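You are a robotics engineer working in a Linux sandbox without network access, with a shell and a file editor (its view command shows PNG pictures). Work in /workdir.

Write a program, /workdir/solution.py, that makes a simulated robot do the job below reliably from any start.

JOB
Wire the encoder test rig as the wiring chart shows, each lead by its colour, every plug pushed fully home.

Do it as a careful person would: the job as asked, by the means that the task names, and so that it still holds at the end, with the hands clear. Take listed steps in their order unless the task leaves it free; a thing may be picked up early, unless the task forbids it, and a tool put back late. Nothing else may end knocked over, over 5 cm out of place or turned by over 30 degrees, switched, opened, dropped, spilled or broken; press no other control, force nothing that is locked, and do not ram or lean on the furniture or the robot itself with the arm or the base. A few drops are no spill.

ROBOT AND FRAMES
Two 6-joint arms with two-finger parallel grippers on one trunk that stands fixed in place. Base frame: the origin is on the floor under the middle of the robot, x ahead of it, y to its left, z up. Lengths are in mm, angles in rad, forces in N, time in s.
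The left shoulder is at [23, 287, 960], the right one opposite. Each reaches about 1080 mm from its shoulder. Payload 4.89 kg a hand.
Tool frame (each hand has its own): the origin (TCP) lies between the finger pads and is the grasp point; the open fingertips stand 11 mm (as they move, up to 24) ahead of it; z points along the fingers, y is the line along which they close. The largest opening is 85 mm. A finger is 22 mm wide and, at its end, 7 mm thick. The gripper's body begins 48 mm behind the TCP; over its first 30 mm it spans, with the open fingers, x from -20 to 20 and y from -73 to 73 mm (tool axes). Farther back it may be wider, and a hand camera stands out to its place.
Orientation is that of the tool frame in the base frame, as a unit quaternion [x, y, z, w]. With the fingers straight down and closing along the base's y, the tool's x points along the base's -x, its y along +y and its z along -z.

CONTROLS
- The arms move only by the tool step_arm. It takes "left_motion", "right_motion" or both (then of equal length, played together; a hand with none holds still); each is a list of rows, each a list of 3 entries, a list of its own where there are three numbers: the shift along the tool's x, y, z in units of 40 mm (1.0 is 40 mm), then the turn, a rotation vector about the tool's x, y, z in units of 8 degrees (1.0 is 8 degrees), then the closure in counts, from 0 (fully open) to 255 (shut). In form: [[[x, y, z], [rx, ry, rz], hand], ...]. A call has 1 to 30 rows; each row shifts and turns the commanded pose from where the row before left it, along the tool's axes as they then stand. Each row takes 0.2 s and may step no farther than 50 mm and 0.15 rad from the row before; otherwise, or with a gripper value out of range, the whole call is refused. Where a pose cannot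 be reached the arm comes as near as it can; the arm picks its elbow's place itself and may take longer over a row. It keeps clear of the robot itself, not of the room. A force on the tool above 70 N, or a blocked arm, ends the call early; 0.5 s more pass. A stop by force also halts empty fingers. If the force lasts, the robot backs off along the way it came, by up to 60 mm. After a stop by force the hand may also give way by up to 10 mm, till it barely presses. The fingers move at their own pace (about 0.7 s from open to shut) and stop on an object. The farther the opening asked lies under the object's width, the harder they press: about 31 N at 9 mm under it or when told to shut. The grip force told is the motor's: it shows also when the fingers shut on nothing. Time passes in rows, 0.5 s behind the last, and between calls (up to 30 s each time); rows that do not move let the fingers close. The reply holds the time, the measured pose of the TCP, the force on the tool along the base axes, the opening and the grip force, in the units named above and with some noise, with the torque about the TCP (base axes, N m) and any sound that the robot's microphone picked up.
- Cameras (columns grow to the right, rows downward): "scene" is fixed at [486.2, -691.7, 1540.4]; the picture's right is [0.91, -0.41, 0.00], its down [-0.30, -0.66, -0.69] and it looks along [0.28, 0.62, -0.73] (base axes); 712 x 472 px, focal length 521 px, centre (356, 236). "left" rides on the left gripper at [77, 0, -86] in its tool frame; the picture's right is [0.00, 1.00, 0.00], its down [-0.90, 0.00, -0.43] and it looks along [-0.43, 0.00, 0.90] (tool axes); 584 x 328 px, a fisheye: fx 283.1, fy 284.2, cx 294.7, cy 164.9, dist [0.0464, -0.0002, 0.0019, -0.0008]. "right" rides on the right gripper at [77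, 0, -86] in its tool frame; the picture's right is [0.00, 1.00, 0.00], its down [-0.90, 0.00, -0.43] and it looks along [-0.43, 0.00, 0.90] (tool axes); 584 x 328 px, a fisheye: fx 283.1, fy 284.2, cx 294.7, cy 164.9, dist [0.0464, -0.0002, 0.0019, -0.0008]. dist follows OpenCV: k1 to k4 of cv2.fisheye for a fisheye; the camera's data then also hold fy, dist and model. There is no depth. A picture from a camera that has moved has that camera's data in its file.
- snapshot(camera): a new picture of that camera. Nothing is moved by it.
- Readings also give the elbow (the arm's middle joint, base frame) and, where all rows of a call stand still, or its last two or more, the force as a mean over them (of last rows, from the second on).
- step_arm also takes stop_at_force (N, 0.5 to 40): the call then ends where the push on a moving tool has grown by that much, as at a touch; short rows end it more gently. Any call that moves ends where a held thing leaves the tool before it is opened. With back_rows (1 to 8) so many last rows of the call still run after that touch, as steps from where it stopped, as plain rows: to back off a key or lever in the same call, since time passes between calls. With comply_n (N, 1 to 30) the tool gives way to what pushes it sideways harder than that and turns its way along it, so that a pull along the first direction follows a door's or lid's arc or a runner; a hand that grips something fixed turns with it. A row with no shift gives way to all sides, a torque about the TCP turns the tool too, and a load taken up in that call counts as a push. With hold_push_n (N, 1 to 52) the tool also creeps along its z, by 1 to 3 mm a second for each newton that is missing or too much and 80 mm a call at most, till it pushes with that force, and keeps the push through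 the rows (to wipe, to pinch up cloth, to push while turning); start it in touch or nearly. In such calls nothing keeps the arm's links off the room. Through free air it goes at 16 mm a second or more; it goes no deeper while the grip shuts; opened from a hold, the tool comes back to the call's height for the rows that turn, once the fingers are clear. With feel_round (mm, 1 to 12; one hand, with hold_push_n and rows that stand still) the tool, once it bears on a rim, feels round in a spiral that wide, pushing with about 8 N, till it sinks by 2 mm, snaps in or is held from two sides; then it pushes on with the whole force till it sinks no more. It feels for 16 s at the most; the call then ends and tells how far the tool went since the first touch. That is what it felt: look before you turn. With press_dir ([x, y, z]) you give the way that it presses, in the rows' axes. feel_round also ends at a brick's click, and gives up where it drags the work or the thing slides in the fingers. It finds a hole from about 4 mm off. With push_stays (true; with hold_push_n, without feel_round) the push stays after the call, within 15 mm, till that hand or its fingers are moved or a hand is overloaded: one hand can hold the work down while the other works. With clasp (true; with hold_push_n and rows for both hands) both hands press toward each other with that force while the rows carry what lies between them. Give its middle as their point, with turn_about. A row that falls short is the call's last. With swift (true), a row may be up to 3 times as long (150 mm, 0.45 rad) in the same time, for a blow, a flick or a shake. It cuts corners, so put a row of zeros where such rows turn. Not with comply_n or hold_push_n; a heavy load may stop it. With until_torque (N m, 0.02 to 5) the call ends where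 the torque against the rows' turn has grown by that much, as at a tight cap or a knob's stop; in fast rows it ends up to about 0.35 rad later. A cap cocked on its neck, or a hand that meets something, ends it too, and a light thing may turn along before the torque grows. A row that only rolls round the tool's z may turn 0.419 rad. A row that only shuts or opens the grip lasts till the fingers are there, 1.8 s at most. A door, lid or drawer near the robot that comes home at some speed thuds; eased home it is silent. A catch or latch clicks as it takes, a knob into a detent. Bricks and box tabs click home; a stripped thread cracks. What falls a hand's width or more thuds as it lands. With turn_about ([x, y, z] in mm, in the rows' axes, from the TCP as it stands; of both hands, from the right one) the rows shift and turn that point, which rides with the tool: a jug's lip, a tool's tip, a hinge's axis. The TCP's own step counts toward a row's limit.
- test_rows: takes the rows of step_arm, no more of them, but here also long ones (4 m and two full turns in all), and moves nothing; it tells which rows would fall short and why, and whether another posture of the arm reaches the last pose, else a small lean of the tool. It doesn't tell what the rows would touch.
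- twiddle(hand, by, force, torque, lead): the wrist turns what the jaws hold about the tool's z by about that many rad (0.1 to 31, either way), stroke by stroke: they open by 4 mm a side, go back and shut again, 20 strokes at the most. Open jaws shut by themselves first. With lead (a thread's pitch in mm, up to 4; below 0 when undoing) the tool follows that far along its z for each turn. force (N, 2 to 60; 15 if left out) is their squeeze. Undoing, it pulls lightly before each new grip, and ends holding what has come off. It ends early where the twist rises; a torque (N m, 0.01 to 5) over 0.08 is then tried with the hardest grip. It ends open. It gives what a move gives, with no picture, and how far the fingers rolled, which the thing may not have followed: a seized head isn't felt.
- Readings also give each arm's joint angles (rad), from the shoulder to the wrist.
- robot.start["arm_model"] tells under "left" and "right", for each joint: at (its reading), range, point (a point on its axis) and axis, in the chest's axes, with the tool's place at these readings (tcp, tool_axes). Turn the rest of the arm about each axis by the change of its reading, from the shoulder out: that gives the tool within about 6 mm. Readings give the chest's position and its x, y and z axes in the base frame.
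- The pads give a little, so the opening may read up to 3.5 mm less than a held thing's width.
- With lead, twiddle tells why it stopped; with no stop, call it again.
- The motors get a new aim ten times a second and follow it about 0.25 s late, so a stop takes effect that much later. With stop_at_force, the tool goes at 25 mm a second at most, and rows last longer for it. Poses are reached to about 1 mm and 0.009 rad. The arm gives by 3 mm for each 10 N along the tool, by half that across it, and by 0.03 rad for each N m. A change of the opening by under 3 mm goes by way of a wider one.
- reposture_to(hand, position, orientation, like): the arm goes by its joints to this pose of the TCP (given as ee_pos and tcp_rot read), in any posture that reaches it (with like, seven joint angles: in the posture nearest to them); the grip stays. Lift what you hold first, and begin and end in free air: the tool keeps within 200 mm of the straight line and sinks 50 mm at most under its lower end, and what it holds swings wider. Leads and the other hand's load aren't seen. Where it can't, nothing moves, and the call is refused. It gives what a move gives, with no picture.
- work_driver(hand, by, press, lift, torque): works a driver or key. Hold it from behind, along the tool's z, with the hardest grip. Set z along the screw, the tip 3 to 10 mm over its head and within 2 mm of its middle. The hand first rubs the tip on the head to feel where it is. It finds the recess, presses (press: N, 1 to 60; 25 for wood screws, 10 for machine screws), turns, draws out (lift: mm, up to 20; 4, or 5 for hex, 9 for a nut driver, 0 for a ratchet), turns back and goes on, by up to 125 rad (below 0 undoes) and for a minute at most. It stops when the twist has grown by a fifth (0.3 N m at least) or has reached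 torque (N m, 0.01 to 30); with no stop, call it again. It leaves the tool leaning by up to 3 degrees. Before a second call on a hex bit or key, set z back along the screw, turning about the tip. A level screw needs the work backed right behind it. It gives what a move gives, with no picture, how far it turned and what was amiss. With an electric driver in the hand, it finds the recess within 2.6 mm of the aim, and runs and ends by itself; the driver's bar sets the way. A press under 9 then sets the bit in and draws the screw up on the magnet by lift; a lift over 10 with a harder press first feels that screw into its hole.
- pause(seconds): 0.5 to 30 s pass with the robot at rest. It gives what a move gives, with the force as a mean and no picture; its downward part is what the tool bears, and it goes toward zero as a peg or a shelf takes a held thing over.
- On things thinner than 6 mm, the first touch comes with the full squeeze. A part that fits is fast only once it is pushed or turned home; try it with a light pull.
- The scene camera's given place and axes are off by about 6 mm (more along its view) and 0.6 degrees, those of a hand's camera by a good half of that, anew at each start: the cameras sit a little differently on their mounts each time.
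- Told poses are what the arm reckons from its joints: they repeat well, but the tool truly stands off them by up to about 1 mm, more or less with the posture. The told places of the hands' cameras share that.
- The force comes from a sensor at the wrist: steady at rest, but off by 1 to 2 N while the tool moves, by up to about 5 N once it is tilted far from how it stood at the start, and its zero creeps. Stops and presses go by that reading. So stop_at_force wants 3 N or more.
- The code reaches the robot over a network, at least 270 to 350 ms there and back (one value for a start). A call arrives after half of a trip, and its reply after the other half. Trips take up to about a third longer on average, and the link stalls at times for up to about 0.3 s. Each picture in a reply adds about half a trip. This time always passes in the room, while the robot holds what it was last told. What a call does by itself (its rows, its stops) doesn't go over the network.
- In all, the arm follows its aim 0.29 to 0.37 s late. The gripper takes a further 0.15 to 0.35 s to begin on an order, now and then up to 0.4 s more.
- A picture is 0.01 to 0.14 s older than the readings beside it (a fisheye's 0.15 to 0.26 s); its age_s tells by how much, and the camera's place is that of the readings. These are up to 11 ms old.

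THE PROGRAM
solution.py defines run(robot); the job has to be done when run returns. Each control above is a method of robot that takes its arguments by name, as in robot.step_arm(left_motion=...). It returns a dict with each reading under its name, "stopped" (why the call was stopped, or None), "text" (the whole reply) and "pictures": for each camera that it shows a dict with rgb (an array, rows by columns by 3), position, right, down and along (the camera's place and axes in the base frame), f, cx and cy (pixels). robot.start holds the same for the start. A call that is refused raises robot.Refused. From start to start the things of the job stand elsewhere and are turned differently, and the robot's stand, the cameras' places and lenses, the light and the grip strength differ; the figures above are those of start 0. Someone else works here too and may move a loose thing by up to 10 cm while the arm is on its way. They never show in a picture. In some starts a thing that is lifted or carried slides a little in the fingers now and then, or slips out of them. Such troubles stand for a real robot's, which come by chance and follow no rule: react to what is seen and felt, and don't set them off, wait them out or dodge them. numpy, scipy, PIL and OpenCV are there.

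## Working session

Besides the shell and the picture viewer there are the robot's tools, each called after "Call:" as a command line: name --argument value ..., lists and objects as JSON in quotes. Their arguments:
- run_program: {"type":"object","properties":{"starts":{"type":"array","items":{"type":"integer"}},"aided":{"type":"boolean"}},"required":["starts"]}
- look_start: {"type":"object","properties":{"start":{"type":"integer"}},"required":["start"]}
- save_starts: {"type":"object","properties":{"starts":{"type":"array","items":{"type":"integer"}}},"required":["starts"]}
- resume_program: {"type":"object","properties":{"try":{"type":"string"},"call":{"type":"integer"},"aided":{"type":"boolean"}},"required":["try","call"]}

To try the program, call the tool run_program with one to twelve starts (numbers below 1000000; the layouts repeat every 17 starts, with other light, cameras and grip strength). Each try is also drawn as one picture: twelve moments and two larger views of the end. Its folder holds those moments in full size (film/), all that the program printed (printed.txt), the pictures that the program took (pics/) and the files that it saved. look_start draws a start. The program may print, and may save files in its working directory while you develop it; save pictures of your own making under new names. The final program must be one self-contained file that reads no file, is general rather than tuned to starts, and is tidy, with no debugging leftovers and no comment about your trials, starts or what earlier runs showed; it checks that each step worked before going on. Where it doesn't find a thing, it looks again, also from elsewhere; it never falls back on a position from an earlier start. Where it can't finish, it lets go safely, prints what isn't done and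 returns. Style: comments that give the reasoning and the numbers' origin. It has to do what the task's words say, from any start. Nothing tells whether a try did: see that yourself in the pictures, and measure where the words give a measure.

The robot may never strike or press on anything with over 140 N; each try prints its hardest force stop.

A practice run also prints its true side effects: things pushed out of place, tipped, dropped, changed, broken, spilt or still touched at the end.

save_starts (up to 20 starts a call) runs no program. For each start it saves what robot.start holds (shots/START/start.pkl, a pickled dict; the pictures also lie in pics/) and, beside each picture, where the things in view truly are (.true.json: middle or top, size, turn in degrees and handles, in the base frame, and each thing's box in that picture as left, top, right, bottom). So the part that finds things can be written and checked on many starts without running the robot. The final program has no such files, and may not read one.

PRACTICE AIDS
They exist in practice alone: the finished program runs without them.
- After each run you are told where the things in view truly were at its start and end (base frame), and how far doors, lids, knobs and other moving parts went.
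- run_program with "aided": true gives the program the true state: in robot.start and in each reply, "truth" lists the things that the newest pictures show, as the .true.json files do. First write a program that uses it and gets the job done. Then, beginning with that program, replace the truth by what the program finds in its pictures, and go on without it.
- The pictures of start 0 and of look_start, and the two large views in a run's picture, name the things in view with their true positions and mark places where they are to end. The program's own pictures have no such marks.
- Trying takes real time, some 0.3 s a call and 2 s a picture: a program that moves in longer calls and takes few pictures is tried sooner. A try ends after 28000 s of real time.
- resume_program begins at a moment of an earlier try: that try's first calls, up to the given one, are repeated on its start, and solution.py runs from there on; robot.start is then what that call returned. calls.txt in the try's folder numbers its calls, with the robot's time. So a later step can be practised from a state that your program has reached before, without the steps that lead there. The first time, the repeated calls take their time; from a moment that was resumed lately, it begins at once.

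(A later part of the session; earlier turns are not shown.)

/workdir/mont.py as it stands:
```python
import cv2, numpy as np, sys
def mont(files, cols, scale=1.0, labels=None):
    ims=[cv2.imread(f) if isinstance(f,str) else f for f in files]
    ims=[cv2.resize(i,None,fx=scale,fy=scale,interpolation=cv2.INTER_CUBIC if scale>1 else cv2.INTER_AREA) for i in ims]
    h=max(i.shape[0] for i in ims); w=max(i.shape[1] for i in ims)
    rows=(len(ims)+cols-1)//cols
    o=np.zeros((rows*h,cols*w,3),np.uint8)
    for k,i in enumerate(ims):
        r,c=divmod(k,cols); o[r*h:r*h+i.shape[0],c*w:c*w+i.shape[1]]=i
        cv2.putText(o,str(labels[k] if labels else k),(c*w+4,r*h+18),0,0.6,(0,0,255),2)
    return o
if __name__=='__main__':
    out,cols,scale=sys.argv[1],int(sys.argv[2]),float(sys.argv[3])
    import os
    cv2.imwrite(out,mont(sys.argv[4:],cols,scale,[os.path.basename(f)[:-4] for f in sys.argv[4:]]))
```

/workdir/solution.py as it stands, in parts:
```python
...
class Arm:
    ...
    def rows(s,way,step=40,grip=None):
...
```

```bash
cd /workdir; cut -c1-220 runs/004_start0/log.txt | grep -v -E "^(left_|chest|right_elbow|right_joint)"; python3 mont.py v/a.png 3 1 $(ls runs/004_start0/pics/*.png | grep -v 000_)
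```

```text
go [ 500  450 1100] -> [ 499.5  450.1 1100.2] F [ 0.2 -0.4  0.5] open 85.3 t 2.4 None []
go [ 825 -110  780] -> [ 825.3 -110.5  779.5] F [ 0.1 -0.2 -0.2] open 22.4 t 6.4 None []
go [ 825 -110  750] -> [ 825.5 -110.2  764.1] F [-0.2 -0.2  0.5] open 22.1 t 9.2 stopped in row 10 (right hand): the force on the tool changed by as much as was asked; the commanded pose now lies on the row's line, as fa

go [ 825.5 -110.2  764.1] -> [ 825.6 -110.1  764.1] F [-0.2 -0.3  0.1] open 22.1 t 11.0 None []
go [ 825 -110  780] -> [ 825.1 -109.9  779.8] F [ 0.3  0.1 -0.4] open 11.2 t 12.9 None []
go [ 825 -110  750] -> [ 824.8 -110.5  764.4] F [-0.4 -0.6  0.8] open 11.2 t 15.9 stopped in row 10 (right hand): the force on the tool changed by as much as was asked; the commanded pose now lies on the row's line, as f

go [ 824.8 -110.5  764.4] -> [ 824.8 -110.4  764.4] F [-0.4 -0.2  0.1] open 11.2 t 17.7 None []
go [ 825 -110  780] -> [ 824.3 -109.8  780. ] F [ 0.6  0.2 -0.8] open 11.2 t 19.8 None []
go [ 825 -110  750] -> [ 824.9 -110.2  766.3] F [-0.3 -0.2 -0.4] open 11.2 t 22.6 stopped in row 10 (right hand): the force on the tool changed by as much as was asked; the commanded pose now lies on the row's line, as f

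go [ 824.9 -110.2  766.3] -> [ 824.9 -110.2  766.3] F [-0.1 -0.2 -0.6] open 11.2 t 24.3 None []
go [ 825 -110  780] -> [ 825.4 -109.2  779.5] F [ 0.8 -0.1 -1.1] open 22.1 t 26.3 None []
go [ 825 -110  750] -> [ 825.3 -110.   766.1] F [ 0.2 -0.5  0.4] open 22.4 t 29.0 stopped in row 10 (right hand): the force on the tool changed by as much as was asked; the commanded pose now lies on the row's line, as f

go [ 825.3 -110.   766.1] -> [ 825.3 -110.   766.1] F [ 0.3 -0.1 -0.7] open 22.4 t 30.8 None []
go [ 825 -110  800] -> [ 825.  -110.2  799.2] F [ 0.3 -0.2 -1.4] open 22.1 t 31.9 None []
go [ 749.7 -120.2  807.3] -> [ 750.2 -120.2  807.6] F [0.2 0.  0. ] open 22.1 t 33.6 None []
    [([766.0, -38.0, 746.0], -96.0, 90), ([757.0, -121.0, 746.0], -96.0, 90)]
go [ 749.7 -120.2  773.3] -> [ 749.7 -120.6  773.1] F [ 1.  -0.3 -0.3] open 22.1 t 35.7 None []
go [ 749.7 -120.2  767.3] -> [ 749.8 -119.8  767.8] F [ 0.3 -0.7 -0.1] open 22.1 t 37.7 None []
    [([766.0, -38.0, 746.0], -96.0, 90), ([757.0, -121.0, 746.0], -96.0, 90)]
off [ 0.35 -0.44 22.21]
go [ 749.8 -119.8  767.8] -> [ 749.8 -119.8  767.8] F [ 0.4  0.1 -0.4] open 12.2 t 41.1 None []
    [([766.0, -38.0, 746.0], -96.0, 90), ([757.0, -122.0, 746.0], -97.0, 90)]
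go [ 749.8 -119.8  812.8] -> [ 749.8 -120.3  812.4] F [ 0.5 -0.1 -1.2] open 12.2 t 43.4 None []
    [([766.0, -36.0, 746.0], -96.0, 90), ([757.0, -122.0, 791.0], -97.0, 90)]
go [842.7 -27.9 803.1] -> [842.1 -27.7 804.2] F [ 0.5  0.1 -1. ] open 12.2 t 46.1 None []
    [([804.0, -7.0, 746.0], -101.0, 90), ([849.0, -29.0, 782.0], -90.0, 91)]
    [([804.0, -7.0, 746.0], -101.0, 90), ([849.0, -29.0, 782.0], -90.0, 91)]
go [854.7 -27.9 793.1] -> [854.9 -27.3 792.5] F [ 0.9 -0.1 -1.1] open 12.2 t 49.1 None []
    [([804.0, -7.0, 746.0], -102.0, 90), ([862.0, -29.0, 771.0], -91.0, 91)]
go [857.7 -27.9 793.1] -> [857.4 -28.8 793.6] F [-1.   0.5 -1.1] open 12.2 t 51.8 None []
     d 0 [-0.73, 0.37, -0.83] [-0.06, 0.0, -0.01]
go [859.7 -27.9 793.1] -> [857.7 -27.2 793.1] F [-8.1 -1.1 -0.6] open 12.2 t 54.0 None []
     d 2 [-8.32, -1.0, -0.23] [0.07, 0.18, 0.0]
    [([804.0, -7.0, 746.0], -103.0, 90), ([865.0, -28.0, 771.0], -90.0, 90)]
go [861.7 -27.9 793.1] -> [858.2 -27.  792.8] F [-19.5  -1.9   1.2] open 12.2 t 56.9 None []
     d 4 [-19.42, -1.87, 1.28] [-0.05, 0.34, -0.07]
go [863.7 -27.9 793.1] -> [860.8 -26.9 791. ] F [-25.8  -1.   -0.3] open 12.2 t 59.6 None []
     d 6 [-25.69, -1.01, -0.55] [0.07, 0.53, 0.01]
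time: 59.6
right_ee_pos: [860.8, -26.9, 791.0]
right_tcp_rot: [0.001, 0.995, 0.002, 0.1]
right_contact_force: [-25.8, -1.0, -0.3]
right_mean force: [-25.69, -1.01, -0.55]
right_moment: [0.07, 0.53, 0.01]
right_opening: 12.2
right_finger_force: 30.9
right joints allow a turn about the tool's z of: [2.618, -3.316]
    [([804.0, -7.0, 746.0], -103.0, 90), ([865.0, -28.0, 770.0], -91.0, 94)]
go [858.8 -26.9 791. ] -> [860.7 -26.9 791. ] F [-20.7   0.6  -1.1] open 12.2 t 62.0 None []
go [860.7 -26.9 791. ] -> [860.1 -26.8 791.4] F [ 0.4 -0.4 -0.9] open 20.1 t 65.6 None []
    [([805.0, -7.0, 746.0], -103.0, 90), ([848.0, -24.0, 746.0], -66.0, 90)]
go [855.1 -26.8 851.4] -> [861.  -28.5 853. ] F [ 0.1 -0.3 -0.9] open 20.1 t 68.0 None []
    [([805.0, -7.0, 746.0], -103.0, 90), ([848.0, -24.0, 746.0], -66.0, 90)]
    [([805.0, -7.0, 746.0], -103.0, 90), ([848.0, -24.0, 746.0], -66.0, 90)]
```

View /workdir/v/a.png

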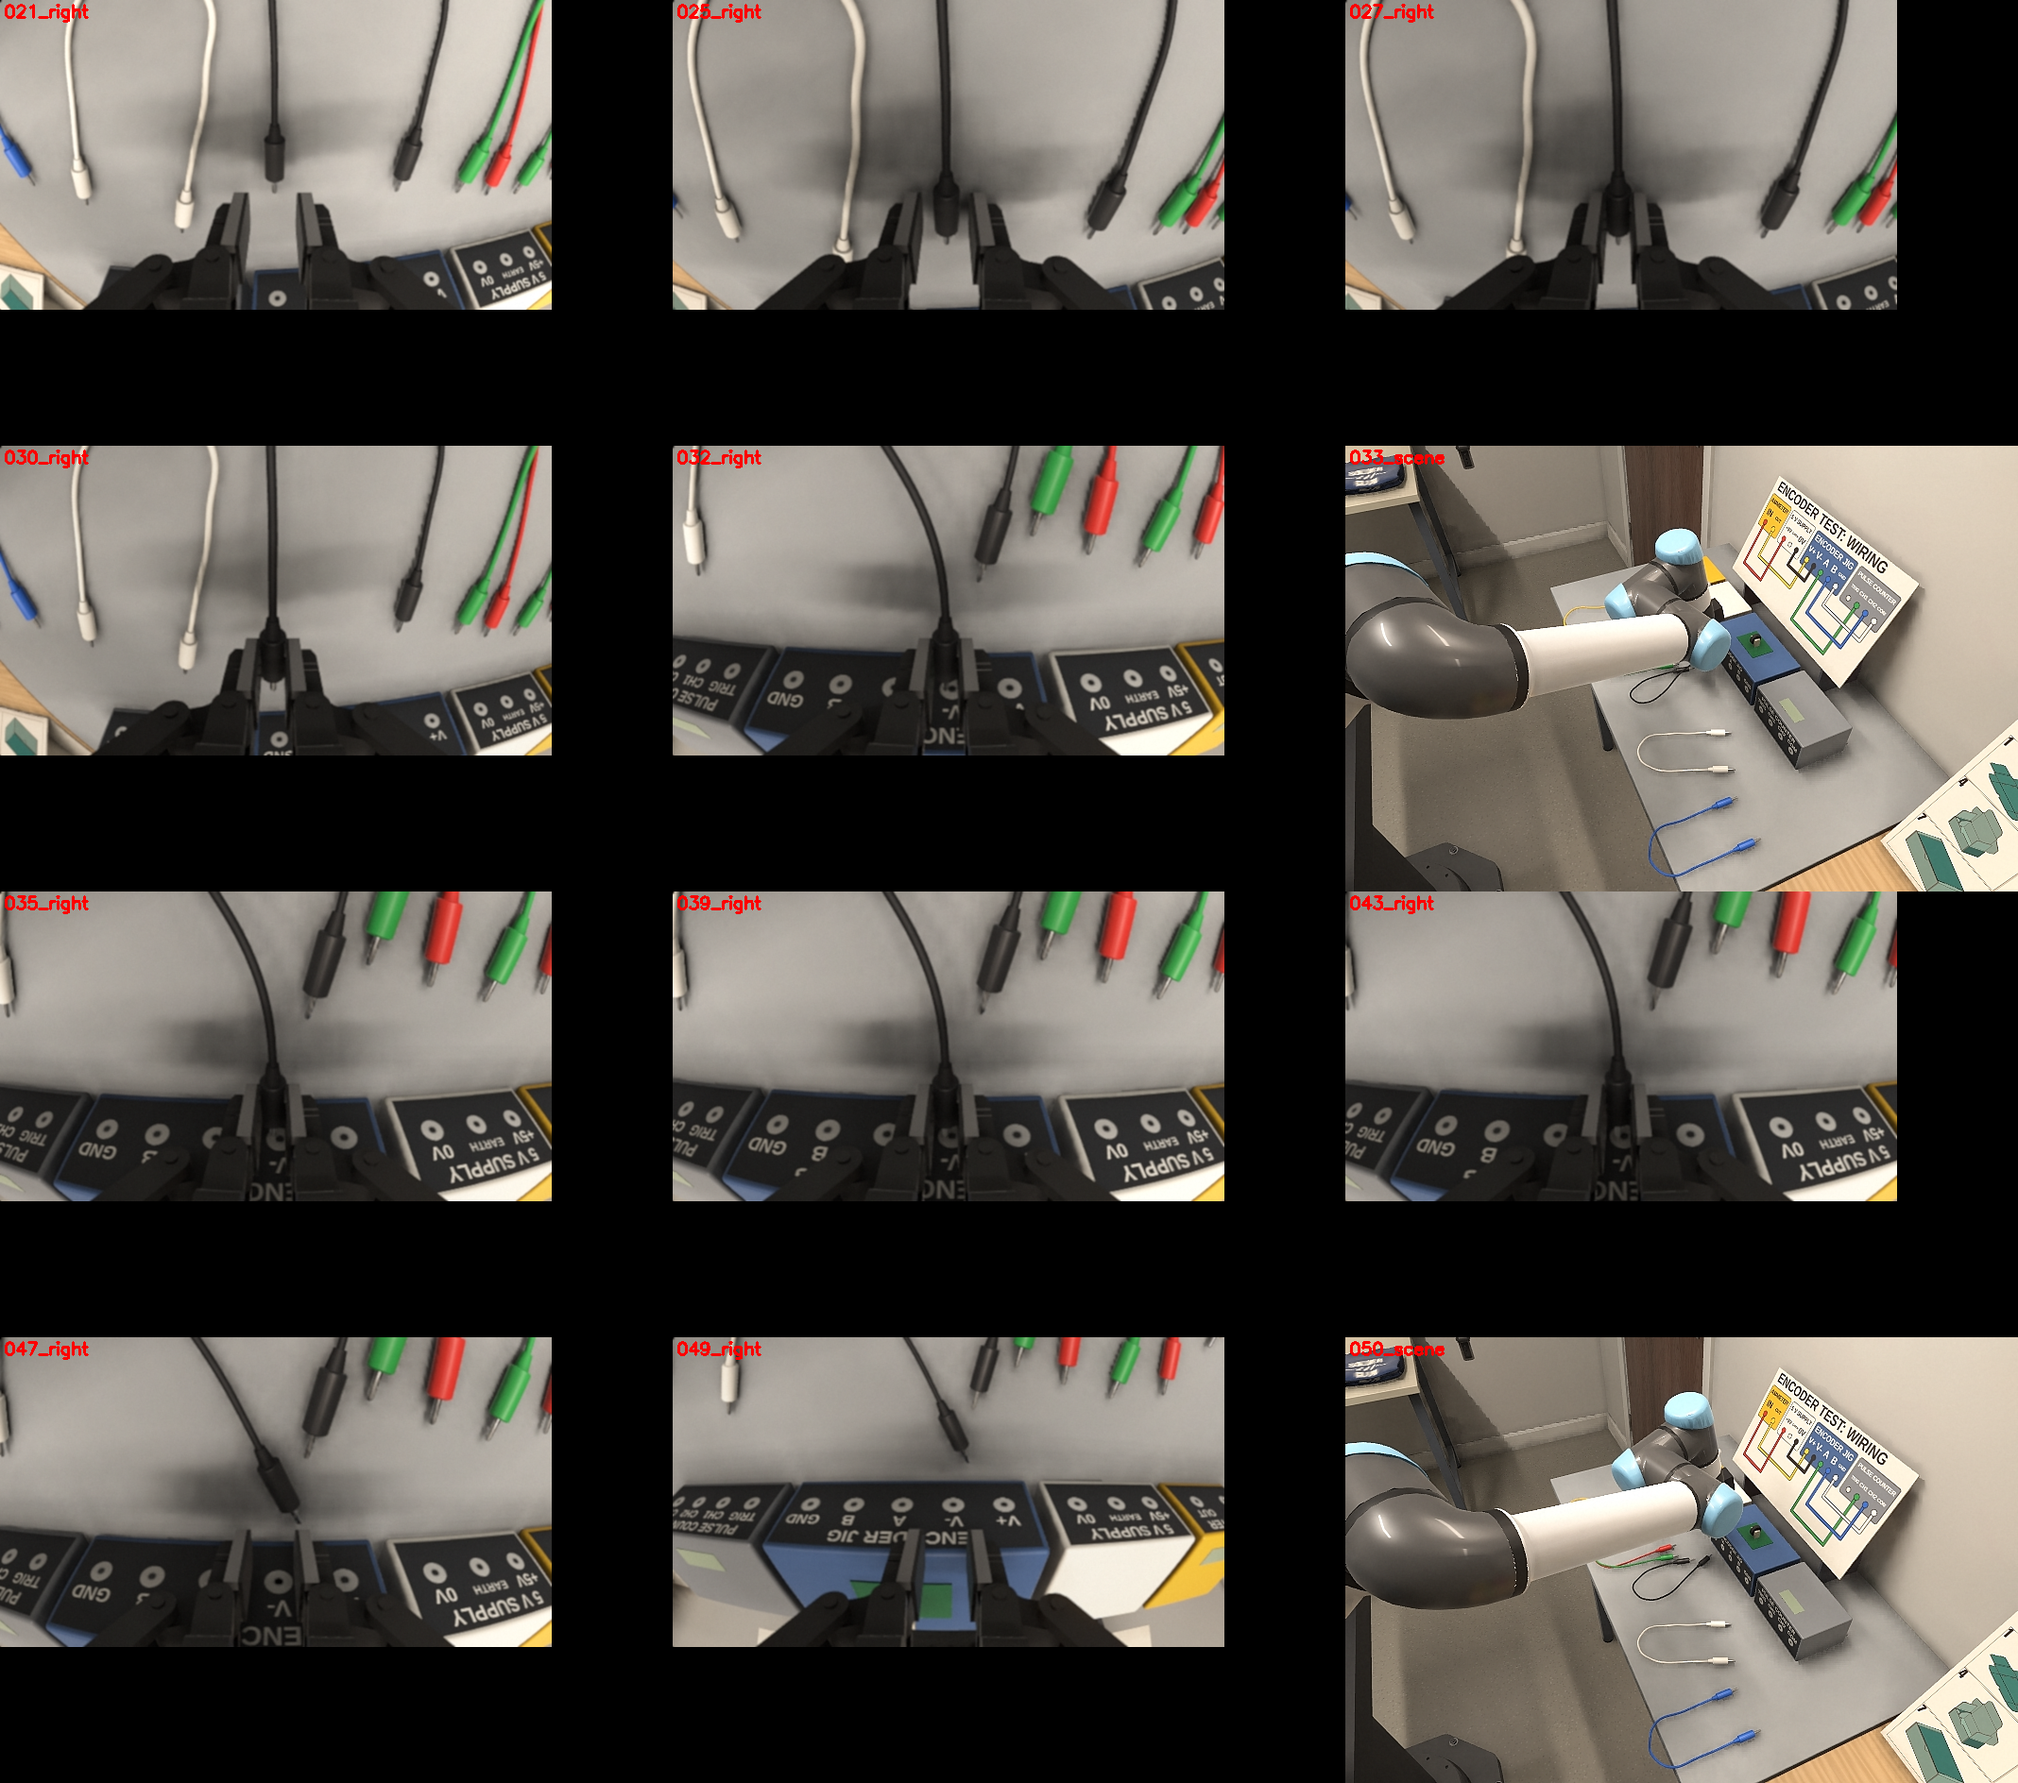

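```bash
cd /workdir; grep -m1 "stopped in" runs/004_start0/log.txt; sed -n 3,8p runs/004_start0/calls.txt
cat > lib1.py <<'E'
import numpy as np, cv2, pickle
from scipy.spatial.transform import Rotation as Rot
DOWN=np.diag([-1.,1,-1])
def hand_rot(yaw=0.,tilt=0.):
    return Rot.from_euler('z',yaw).as_matrix()@Rot.from_euler('y',-tilt).as_matrix()@DOWN
def cnt(w): return int(round((86.6-w)/0.342))
class Arm:
    def __init__(s,robot,side):
        s.r=robot; s.side=side; s.grip=0; s.take(robot.start); s.cp,s.cR=s.p,s.R
    def take(s,rep):
        s.rep=rep
        s.p=np.array(rep[s.side+'_ee_pos'],float); s.R=Rot.from_quat(rep[s.side+'_tcp_rot']).as_matrix()
        s.F=np.array(rep.get(s.side+'_mean force',rep[s.side+'_contact_force'])); s.open=rep[s.side+'_opening']
    def go(s,q,S=None,step=40,grip=None,still=0,**k):
        p,R=s.cp,s.cR; rows=[]
        if grip is not None: s.grip=grip
        q=np.array(p if q is None else q,float); S=R if S is None else S
        rv=Rot.from_matrix(R.T@S).as_rotvec()
        n=max(1,int(np.ceil(max(np.linalg.norm(q-p)/step,np.linalg.norm(rv)/0.13))))
        d=(q-p)/n
        for i in range(n):
            rows.append([(R.T@d/40).tolist(),(np.degrees(rv/n)/8).tolist(),int(s.grip)])
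            R=R@Rot.from_rotvec(rv/n).as_matrix()
        rows+=[[[0,0,0],[0,0,0],int(s.grip)]]*still
        for i in range(0,len(rows),30):
            rep=s.r.step_arm(**{s.side+'_motion':rows[i:i+30]},**k); s.take(rep)
            if rep['stopped']: break
        s.cp,s.cR=q,S
        print('go',np.round(q,1),'err',s.p-q,'rot',(Rot.from_matrix(s.R@S.T).as_rotvec()*1000).round(0),'F',s.F,'open',s.open,'t',rep['time'],rep['stopped'] or '')
        if rep['stopped'] or 'hold_push_n' in k: s.cp=s.p
        return rep
E
cat > e3.py <<'E'
def run(robot):
    import builtins
    f=open('log.txt','w'); globals()['print']=lambda *a: (builtins.print(*a,file=f),f.flush())
    np.set_printoptions(suppress=True,precision=2)
    A=Arm(robot,'right'); L=Arm(robot,'left')
    L.go([500,450,1100],DOWN)
    def snap(c='right'):
        p=robot.snapshot(camera=c); print('   ',[ (t['centre'],t.get('yaw'),t.get('tilt')) for t in p['truth'] if t['name']=='black test plug'])
    T=0.21; ztouch=766.2
    yaw=np.radians(-6); u=np.array([np.cos(yaw),np.sin(yaw),0]); R=hand_rot(yaw,T)
    c=np.array([757,-121,746.])-3*u
    p=c-u*(1+16*np.sin(T)); p[2]=ztouch+1.2
    A.go(p+[0,0,40],R,still=2,grip=cnt(22))
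    A.go(p+[0,0,6],R,still=2)
    A.go(p,R,step=2,still=2)
    off=A.R.T@(c-A.p); off[1]=0; print('off',off)
    A.go(None,None,grip=255,still=6)
    A.go(A.cp+[0,0,45],None,still=2)
    R=hand_rot(0,T); S=np.array([890,-24,771.3])
    q=S-R@off-[28,0,0]
    A.go(q-[15,0,-10],R,still=2)
    A.go(q-[3,0,0],R,step=5,still=2); snap()
    for d in [-2,-1,0,1,2,4,6,8,10,12,14,16,18,20,22]:
        r=A.go(q+[d,0,0],R,step=1,still=3); print('     d',d,r['right_moment'], r['text'].split('chest axes')[1][60:])
        if d in (2,8,14): snap()
        if abs(r['right_mean force'][0])>25: break
    snap()
    for d in [2,2,2]: A.go(A.cp-[d,0,0],None,step=1,still=3)
    A.go(None,None,grip=cnt(20),still=5); snap()
    A.go(A.cp+[-5,0,60],None,still=3); snap()
E
cat lib1.py cam0.py rig0.py e3.py > solution.py
```

```text
go [ 825 -110  750] -> [ 825.5 -110.2  764.1] F [-0.2 -0.2  0.5] open 22.1 t 9.2 stopped in row 10 (right hand): the force on the tool changed by as much as was asked; the commanded pose now lies on the row's line, as far along as the tool got []
3 9.2 s step_arm
4 11.0 s step_arm
5 12.9 s step_arm
6 15.9 s step_arm
7 17.7 s step_arm
8 19.8 s step_arm
```

Call:
run_program --starts '[0]' --aided true

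```text
start 0: the program ran to its end; ended at 60 s after 35 calls; force stops 0; side effects: none; picture: runs/005_start0/film.png
truly, at the start (base frame, mm): yellow test lead middle [660.0, 254.0, 742.0]; yellow test plug middle [767.0, 256.0, 746.0], turned -112.0 degrees; yellow test plug middle [736.0, 178.0, 746.0], turned -112.0 degrees; red test lead middle [684.0, 86.0, 742.0]; red test plug middle [781.0, 131.0, 746.0], turned -85.0 degrees; red test plug middle [784.0, 47.0, 746.0], turned -91.0 degrees; green test lead middle [686.0, 75.0, 744.0]; green test plug middle [791.0, 91.0, 746.0], turned -102.0 degrees; green test plug middle [776.0, 19.0, 746.0], turned -102.0 degrees; black test lead middle [663.0, -69.0, 742.0]; black test plug middle [766.0, -38.0, 746.0], turned -96.0 degrees; black test plug middle [757.0, -121.0, 746.0], turned -96.0 degrees; white test lead middle [690.0, -191.0, 742.0]; white test plug middle [797.0, -193.0, 746.0], turned -114.0 degrees; white test plug middle [763.0, -269.0, 746.0], turned -114.0 degrees; blue test lead middle [638.0, -371.0, 742.0]
truly, at the end (base frame, mm): yellow test lead middle [660.0, 254.0, 742.0]; yellow test plug middle [767.0, 256.0, 746.0], turned -112.0 degrees; yellow test plug middle [736.0, 178.0, 746.0], turned -112.0 degrees; red test lead middle [684.0, 86.0, 742.0]; red test plug middle [781.0, 131.0, 746.0], turned -85.0 degrees; red test plug middle [784.0, 47.0, 746.0], turned -91.0 degrees; green test lead middle [686.0, 75.0, 744.0]; green test plug middle [791.0, 91.0, 746.0], turned -102.0 degrees; green test plug middle [776.0, 19.0, 746.0], turned -102.0 degrees; black test lead middle [754.0, -24.0, 750.0]; black test plug middle [812.0, -4.0, 746.0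], turned -112.0 degrees; black test plug middle [878.0, -25.0, 772.0], turned -90.0 degrees; white test lead middle [690.0, -191.0, 742.0]; white test plug middle [797.0, -193.0, 746.0], turned -114.0 degrees; white test plug middle [763.0, -269.0, 746.0], turned -114.0 degrees; blue test lead middle [638.0, -371.0, 742.0]
```

```bash
cd /workdir; cut -c1-220 runs/005_start0/log.txt; python3 mont.py v/a.png 3 1 $(ls runs/005_start0/pics/*.png | grep -v 000_)
```

```text
go [ 500.  450. 1100.] err [-0.5  0.1  0.2] rot [-4. -2.  0.] F [ 0.2 -0.4  0.5] open 85.3 t 2.4 
go [ 749.7 -120.2  807.4] err [-0.    0.13 -0.1 ] rot [1. 1. 0.] F [ 0.92  0.47 -0.4 ] open 22.1 t 5.6 
go [ 749.7 -120.2  773.4] err [-0.4  -0.27 -0.2 ] rot [1. 1. 0.] F [ 0.77  0.24 -0.46] open 22.1 t 7.1 
go [ 749.7 -120.2  767.4] err [-0.3  -0.37 -0.3 ] rot [1. 1. 0.] F [ 0.14 -0.27 -0.02] open 22.1 t 9.0 
off [-0.13  0.   21.6 ]
go [ 749.7 -120.2  767.4] err [-0.2  -0.37 -0.3 ] rot [1. 1. 0.] F [ 0.15 -0.59 -0.13] open 12.2 t 11.8 
go [ 749.7 -120.2  812.4] err [-0.2  -0.47 -0.3 ] rot [1. 1. 0.] F [ 0.02  0.   -0.46] open 12.2 t 13.5 
go [842.4 -24.  802.4] err [-0.37 -0.3  -0.09] rot [ 6. -0. -1.] F [ 0.43 -0.1  -0.48] open 12.2 t 15.7 
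go [854.4 -24.  792.4] err [ 0.53 -0.2  -0.39] rot [ 6. -0. -1.] F [-0.36  0.4  -0.56] open 12.2 t 17.8 
    [([809.0, -7.0, 746.0], -108.0, 90), ([862.0, -25.0, 771.0], -90.0, 90)]
go [855.4 -24.  792.4] err [ 0.03 -0.7  -0.49] rot [ 6. -0. -1.] F [-0.22  0.37 -0.47] open 12.2 t 20.0 
     d -2 [-0.08, -0.02, -0.01] 
go [856.4 -24.  792.4] err [ 0.43 -0.3  -0.19] rot [ 6. -0. -1.] F [-0.22  0.06 -0.14] open 12.2 t 21.7 
     d -1 [0.01, -0.02, 0.01] 
go [857.4 -24.  792.4] err [ 0.13 -0.6  -0.19] rot [ 6. -0. -1.] F [-0.49 -0.33 -0.73] open 12.2 t 23.4 
     d 0 [0.08, -0.08, 0.03] 
go [858.4 -24.  792.4] err [0.43 0.   0.11] rot [ 6. -0. -1.] F [-0.33 -0.12 -0.35] open 12.2 t 25.1 
     d 1 [0.03, -0.08, 0.01] 
go [859.4 -24.  792.4] err [-0.07  0.    0.31] rot [ 6. -0.  1.] F [-0.89  1.19  0.21] open 12.2 t 26.8 
     d 2 [0.06, 0.03, 0.07] 
    [([809.0, -6.0, 746.0], -109.0, 90), ([867.0, -25.0, 772.0], -90.0, 90)]
go [861.4 -24.  792.4] err [-0.57  0.    0.31] rot [ 6. -0.  1.] F [-2.3   1.6  -0.17] open 12.2 t 29.4 
     d 4 [0.11, -0.01, 0.07] 
go [863.4 -24.  792.4] err [-0.17 -0.1   0.41] rot [ 6. -0.  1.] F [-2.07  1.23 -0.41] open 12.2 t 31.4 
     d 6 [0.04, 0.03, 0.05] 
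go [865.4 -24.  792.4] err [-0.77  0.2   0.21] rot [6. 2. 1.] F [-3.29  1.86  0.24] open 12.2 t 33.3 
     d 8 [0.05, 0.08, 0.06] 
    [([811.0, -5.0, 746.0], -111.0, 90), ([872.0, -25.0, 772.0], -90.0, 90)]
go [867.4 -24.  792.4] err [-1.37  0.2   0.51] rot [6. 4. 1.] F [-5.95  0.52  1.  ] open 12.2 t 35.7 
     d 10 [0.09, 0.1, 0.04] 
go [869.4 -24.  792.4] err [-2.27  0.3   0.41] rot [-0.  4.  2.] F [-9.17  0.4   0.53] open 12.2 t 37.7 
     d 12 [0.13, 0.14, 0.05] 
go [871.4 -24.  792.4] err [-1.67  0.3   0.41] rot [-0.  2.  2.] F [-6.72  0.93 -0.24] open 12.2 t 39.6 
     d 14 [-0.03, 0.1, 0.0] 
heard: snap
    [([812.0, -4.0, 746.0], -112.0, 90), ([877.0, -25.0, 772.0], -90.0, 90)]
go [873.4 -24.  792.4] err [-2.07  0.3   0.41] rot [-0.  4.  2.] F [-9.13  0.9   0.95] open 12.2 t 42.0 
     d 16 [0.01, 0.19, 0.03] 
go [875.4 -24.  792.4] err [-3.97  0.3   0.51] rot [-0.  8.  4.] F [-12.59   0.17   1.64] open 12.2 t 44.0 
     d 18 [-0.03, 0.22, 0.01] 
go [877.4 -24.  792.4] err [-5.57  0.3   0.51] rot [-2. 14.  2.] F [-19.86  -1.48   2.35] open 12.2 t 45.9 
     d 20 [-0.04, 0.32, -0.02] 
go [879.4 -24.  792.4] err [-5.57  0.4  -0.09] rot [-2. 16.  2.] F [-22.39  -2.17   2.92] open 12.2 t 47.9 
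     d 22 [0.1, 0.3, 0.06] 
    [([812.0, -4.0, 746.0], -112.0, 90), ([879.0, -25.0, 772.0], -90.0, 90)]
go [877.4 -24.  792.4] err [-3.27  0.3  -0.29] rot [-0. 12.  4.] F [-11.75   0.17   0.76] open 12.2 t 50.2 
go [875.4 -24.  792.4] err [-1.47  0.2  -0.39] rot [2. 4. 4.] F [-4.88  1.75 -0.75] open 12.2 t 52.2 
go [873.4 -24.  792.4] err [ 0.43  0.3  -0.39] rot [ 2. -0.  2.] F [ 0.23  0.9  -2.32] open 12.2 t 54.1 
go [873.4 -24.  792.4] err [0.43 0.1  0.51] rot [ 2. -0.  2.] F [ 0.01 -0.06 -0.9 ] open 20.1 t 56.8 
    [([812.0, -4.0, 746.0], -112.0, 90), ([878.0, -25.0, 772.0], -90.0, 90)]
go [868.4 -24.  852.4] err [0.23 0.1  0.31] rot [2. 2. 2.] F [ 0.44 -0.28 -0.63] open 20.1 t 59.2 
    [([812.0, -4.0, 746.0], -112.0, 90), ([878.0, -25.0, 772.0], -90.0, 90)]
```

```bash
cd /workdir; python3 - <<'E'
s=open('e3.py').read()
i=s.index("    for d in [-2,-1")
s=s[:i]+'''    for dy,dz in [(0,0),(1,0),(1.6,0),(2.2,0),(2.8,0),(-1,0),(-1.6,0),(-2.2,0),(-2.8,0),(0,1.2),(0,1.8),(0,2.4),(0,3),(0,-1.2),(0,-1.8),(0,-2.4),(0,-3)]:
        A.go(q+[-4,dy,dz],R,step=5,still=2)
        r=A.go(q+[7,dy,dz],R,step=1,stop_at_force=5)
        builtins.print('##',dy,dz,A.p-q,A.F,bool(r['stopped']),file=f)
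        if r['stopped']: A.cp=np.array([A.p[0],q[1]+dy,q[2]+dz])
        A.go(q+[-4,dy,dz],R,step=5)
    snap()
    A.go(q+[-1,2.5,2.5],R,step=5,still=2)
    r=A.go(None,None,still=2,hold_push_n=13,feel_round=6,press_dir=(R.T@[1,0,0]).tolist())
    print('##',A.p-q,[k for k in r if 'left' not in k],r['text'].split('chest axes')[1][60:]); snap()
    A.go(None,None,still=3)
    for i in range(9):
        r=A.go(A.cp-[1.5,0,0],None,step=1,still=3); print('##',A.p-q,A.F,r['text'].split('chest axes')[1][60:])
    snap()
    A.go(q+[-4,0,0],R,step=5,still=2)
    r=A.go(q+[22,0,0],R,step=1,stop_at_force=14); print('##',A.p-q,A.F,r['text'].split('chest axes')[1][60:],[k for k in r if 'left' not in k]); snap()
    A.go(None,None,still=3)
'''
open('e4.py','w').write(s)
E
cat lib1.py cam0.py rig0.py e4.py > solution.py
```

```text
(no output)
```

Call:
run_program --starts '[0]' --aided true

```text
start 0: the program ran to its end; ended at 153 s after 79 calls; force stops 0; side effects: rig black lead b is still touched; picture: runs/006_start0/film.png
truly, at the start (base frame, mm): yellow test lead middle [660.0, 254.0, 742.0]; yellow test plug middle [767.0, 256.0, 746.0], turned -112.0 degrees; yellow test plug middle [736.0, 178.0, 746.0], turned -112.0 degrees; red test lead middle [684.0, 86.0, 742.0]; red test plug middle [781.0, 131.0, 746.0], turned -85.0 degrees; red test plug middle [784.0, 47.0, 746.0], turned -91.0 degrees; green test lead middle [686.0, 75.0, 744.0]; green test plug middle [791.0, 91.0, 746.0], turned -102.0 degrees; green test plug middle [776.0, 19.0, 746.0], turned -102.0 degrees; black test lead middle [663.0, -69.0, 742.0]; black test plug middle [766.0, -38.0, 746.0], turned -96.0 degrees; black test plug middle [757.0, -121.0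, 746.0], turned -96.0 degrees; white test lead middle [690.0, -191.0, 742.0]; white test plug middle [797.0, -193.0, 746.0], turned -114.0 degrees; white test plug middle [763.0, -269.0, 746.0], turned -114.0 degrees; blue test lead middle [638.0, -371.0, 742.0]
truly, at the end (base frame, mm): yellow test lead middle [660.0, 254.0, 742.0]; yellow test plug middle [767.0, 256.0, 746.0], turned -112.0 degrees; yellow test plug middle [736.0, 178.0, 746.0], turned -112.0 degrees; red test lead middle [684.0, 86.0, 742.0]; red test plug middle [781.0, 131.0, 746.0], turned -85.0 degrees; red test plug middle [784.0, 47.0, 746.0], turned -91.0 degrees; green test lead middle [686.0, 75.0, 744.0]; green test plug middle [791.0, 91.0, 746.0], turned -102.0 degrees; green test plug middle [776.0, 19.0, 746.0], turned -102.0 degrees; black test lead middle [754.0, -22.0, 751.0]; black test plug middle [812.0, -4.0, 746.0], turned -113.0 degrees; black test plug middle [878.0, -25.0, 772.0], turned -90.0 degrees; white test lead middle [690.0, -191.0, 742.0]; white test plug middle [797.0, -193.0, 746.0], turned -114.0 degrees; white test plug middle [763.0, -269.0, 746.0], turned -114.0 degrees; blue test lead middle [638.0, -371.0, 742.0]
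```

```bash
cd /workdir; grep -v "^go" runs/006_start0/log.txt | cut -c1-600; tail -32 runs/006_start0/log.txt | grep "^go" | cut -c1-330 | sed -n '1,3p;12,20p'
```

```text
off [-0.13  0.   21.6 ]
    [([809.0, -7.0, 746.0], -108.0, 90), ([862.0, -25.0, 771.0], -90.0, 90)]
## 0 0 [6.83 0.1  0.51] [-3.1  0.9 -0.4] False
## 1 0 [6.93 0.3  0.41] [-2.8 -1.8  0.3] False
## 1.6 0 [4.93 0.4  0.31] [ 2.3 -1.3 -0.7] True
## 2.2 0 [1.13 1.2  0.21] [-0.1 -0.7 -0.5] True
## 2.8 0 [-0.07  2.2   0.61] [-1.2 -0.6 -1.2] True
## -1 0 [ 6.53 -0.1   0.41] [-1.9  3.4  0.3] False
## -1.6 0 [ 1.23 -0.8   0.81] [-0.2  1.2 -0.8] True
## -2.2 0 [-0.07 -1.9   0.71] [-0.7  0.6 -0.6] True
## -2.8 0 [-0.27 -2.9   0.41] [-1.3 -0.5 -1.2] True
## 0 1.2 [5.33 0.1  1.11] [ 1.8  1.9 -3.3] True
## 0 1.8 [5.13 0.   1.81] [ 0.8  0.8 -3.3] True
## 0 2.4 [-0.07 -0.3   3.21] [-1.   0.1 -1.3] True
## 0 3 [0.03 0.1  4.51] [-1.8 -0.2 -1.2] True
## 0 -1.2 [1.23 0.   0.61] [-0.5  0.  -0.5] True
## 0 -1.8 [1.53 0.1  0.01] [ 0.3 -0.2 -0.1] True
## 0 -2.4 [ 1.03  0.   -0.39] [-1.  -0.6  0.4] True
## 0 -3 [ 0.83  0.2  -0.39] [-1.1 -0.2  0.1] True
    [([811.0, -5.0, 746.0], -112.0, 90), ([861.0, -25.0, 770.0], -90.0, 89)]
## [10.13  0.1   1.91] ['stopped', 'text', 'time', 'right_ee_pos', 'right_tcp_rot', 'right_contact_force', 'right_mean force', 'right_moment', 'right_opening', 'right_finger_force', 'right_joint angles', 'right_elbow', "right joints allow a turn about the tool's z of", 'the right tool went since the first touch', 'chest position', 'chest axes', 'stopped in row 3 (right hand)', 'truth', 'pictures'] d in row 3 (right hand): it sank and bears again, or is held from two sides; the commanded pose is now the measured one
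    [([812.0, -4.0, 746.0], -113.0, 90), ([874.0, -25.0, 773.0], -90.0, 86)]
## [10.13  0.2   1.81] [ 2.07 -1.2  -0.86] 
## [9.83 0.1  1.81] [ 6.51  0.76 -1.99] 
## [6.83 0.1  2.11] [ 3.29  0.67 -2.59] 
## [ 4.53 -0.1   2.11] [ 1.05  0.51 -0.96] 
## [3.43 0.   2.41] [ 0.11 -0.37 -1.83] 
## [1.93 0.1  3.11] [-0.01 -0.7  -0.77] 
## [ 0.43 -0.5   2.71] [ 0.42  0.02 -0.34] 
## [-0.47 -0.1   2.61] [ 1.12 -0.18 -0.12] 
## [-2.67 -0.3   3.91] [ 0.28 -0.31 -0.64] 
    [([812.0, -4.0, 746.0], -113.0, 90), ([861.0, -25.0, 775.0], -90.0, 86)]
## [15.13  0.2   1.11] [ 0.2  0.2 -0.8]  snap
stopped in row 23 (right hand): the force on the tool changed by as much as was asked; the commanded pose now lies on the row's line, as far along as the tool got ['stopped', 'text', 'time', 'right_ee_pos', 'right_tcp_rot', 'right_contact_force', 'right_moment', 'right_opening', 'right_finger_force', 'right_joint angles', 'right_elbow', "right joints allow a turn about the tool's z of", 'chest position', 'chest axes', 'heard', 'stopped in row 23 (right hand)', 'truth', 'pictures']
    [([812.0, -4.0, 746.0], -113.0, 90), ([878.0, -25.0, 773.0], -90.0, 88)]
go [853.4 -24.  789.4] err [-0.07 -0.2   1.01] rot [-2.  2.  4.] F [ 0.7 -0.5 -0.6] open 12.2 t 112.6 
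go [856.4 -21.5 794.9] err [-0.17 -0.2   1.31] rot [-2.  2.  4.] F [ 0.18 -0.57 -0.5 ] open 12.2 t 114.8 
go [856.4 -21.5 794.9] err [11.13 -2.4  -0.59] rot [ 3. 40.  6.] F [-6.82 -0.06 -0.07] open 12.2 t 122.8 stopped in row 3 (right hand): it sank and bears again, or is held from two sides; the commanded pose is now the measured one
go [855.5 -23.9 794.3] err [ 1.4 -0.2  0.7] rot [ 3. 42.  6.] F [ 1.12 -0.18 -0.12] open 12.2 t 140.7 
go [854.  -23.9 794.3] err [ 0.7 -0.4  2. ] rot [ 3. 42.  6.] F [ 0.28 -0.31 -0.64] open 12.2 t 142.7 
go [853.4 -24.  792.4] err [ 0.63 -0.1   1.61] rot [ 3. 42.  6.] F [ 0.25 -0.31 -0.25] open 12.2 t 144.7 
go [879.4 -24.  792.4] err [-6.87  0.2   1.11] rot [-1. 50.  6.] F [ 0.2  0.2 -0.8] open 12.2 t 150.3 stopped in row 23 (right hand): the force on the tool changed by as much as was asked; the commanded pose now lies on the row's line, as far along as the tool got
go [872.5 -23.8 793.5] err [-0.3 -0.1 -0.3] rot [ 6. 40.  5.] F [-0.72 -0.05 -0.98] open 12.2 t 152.6 
```

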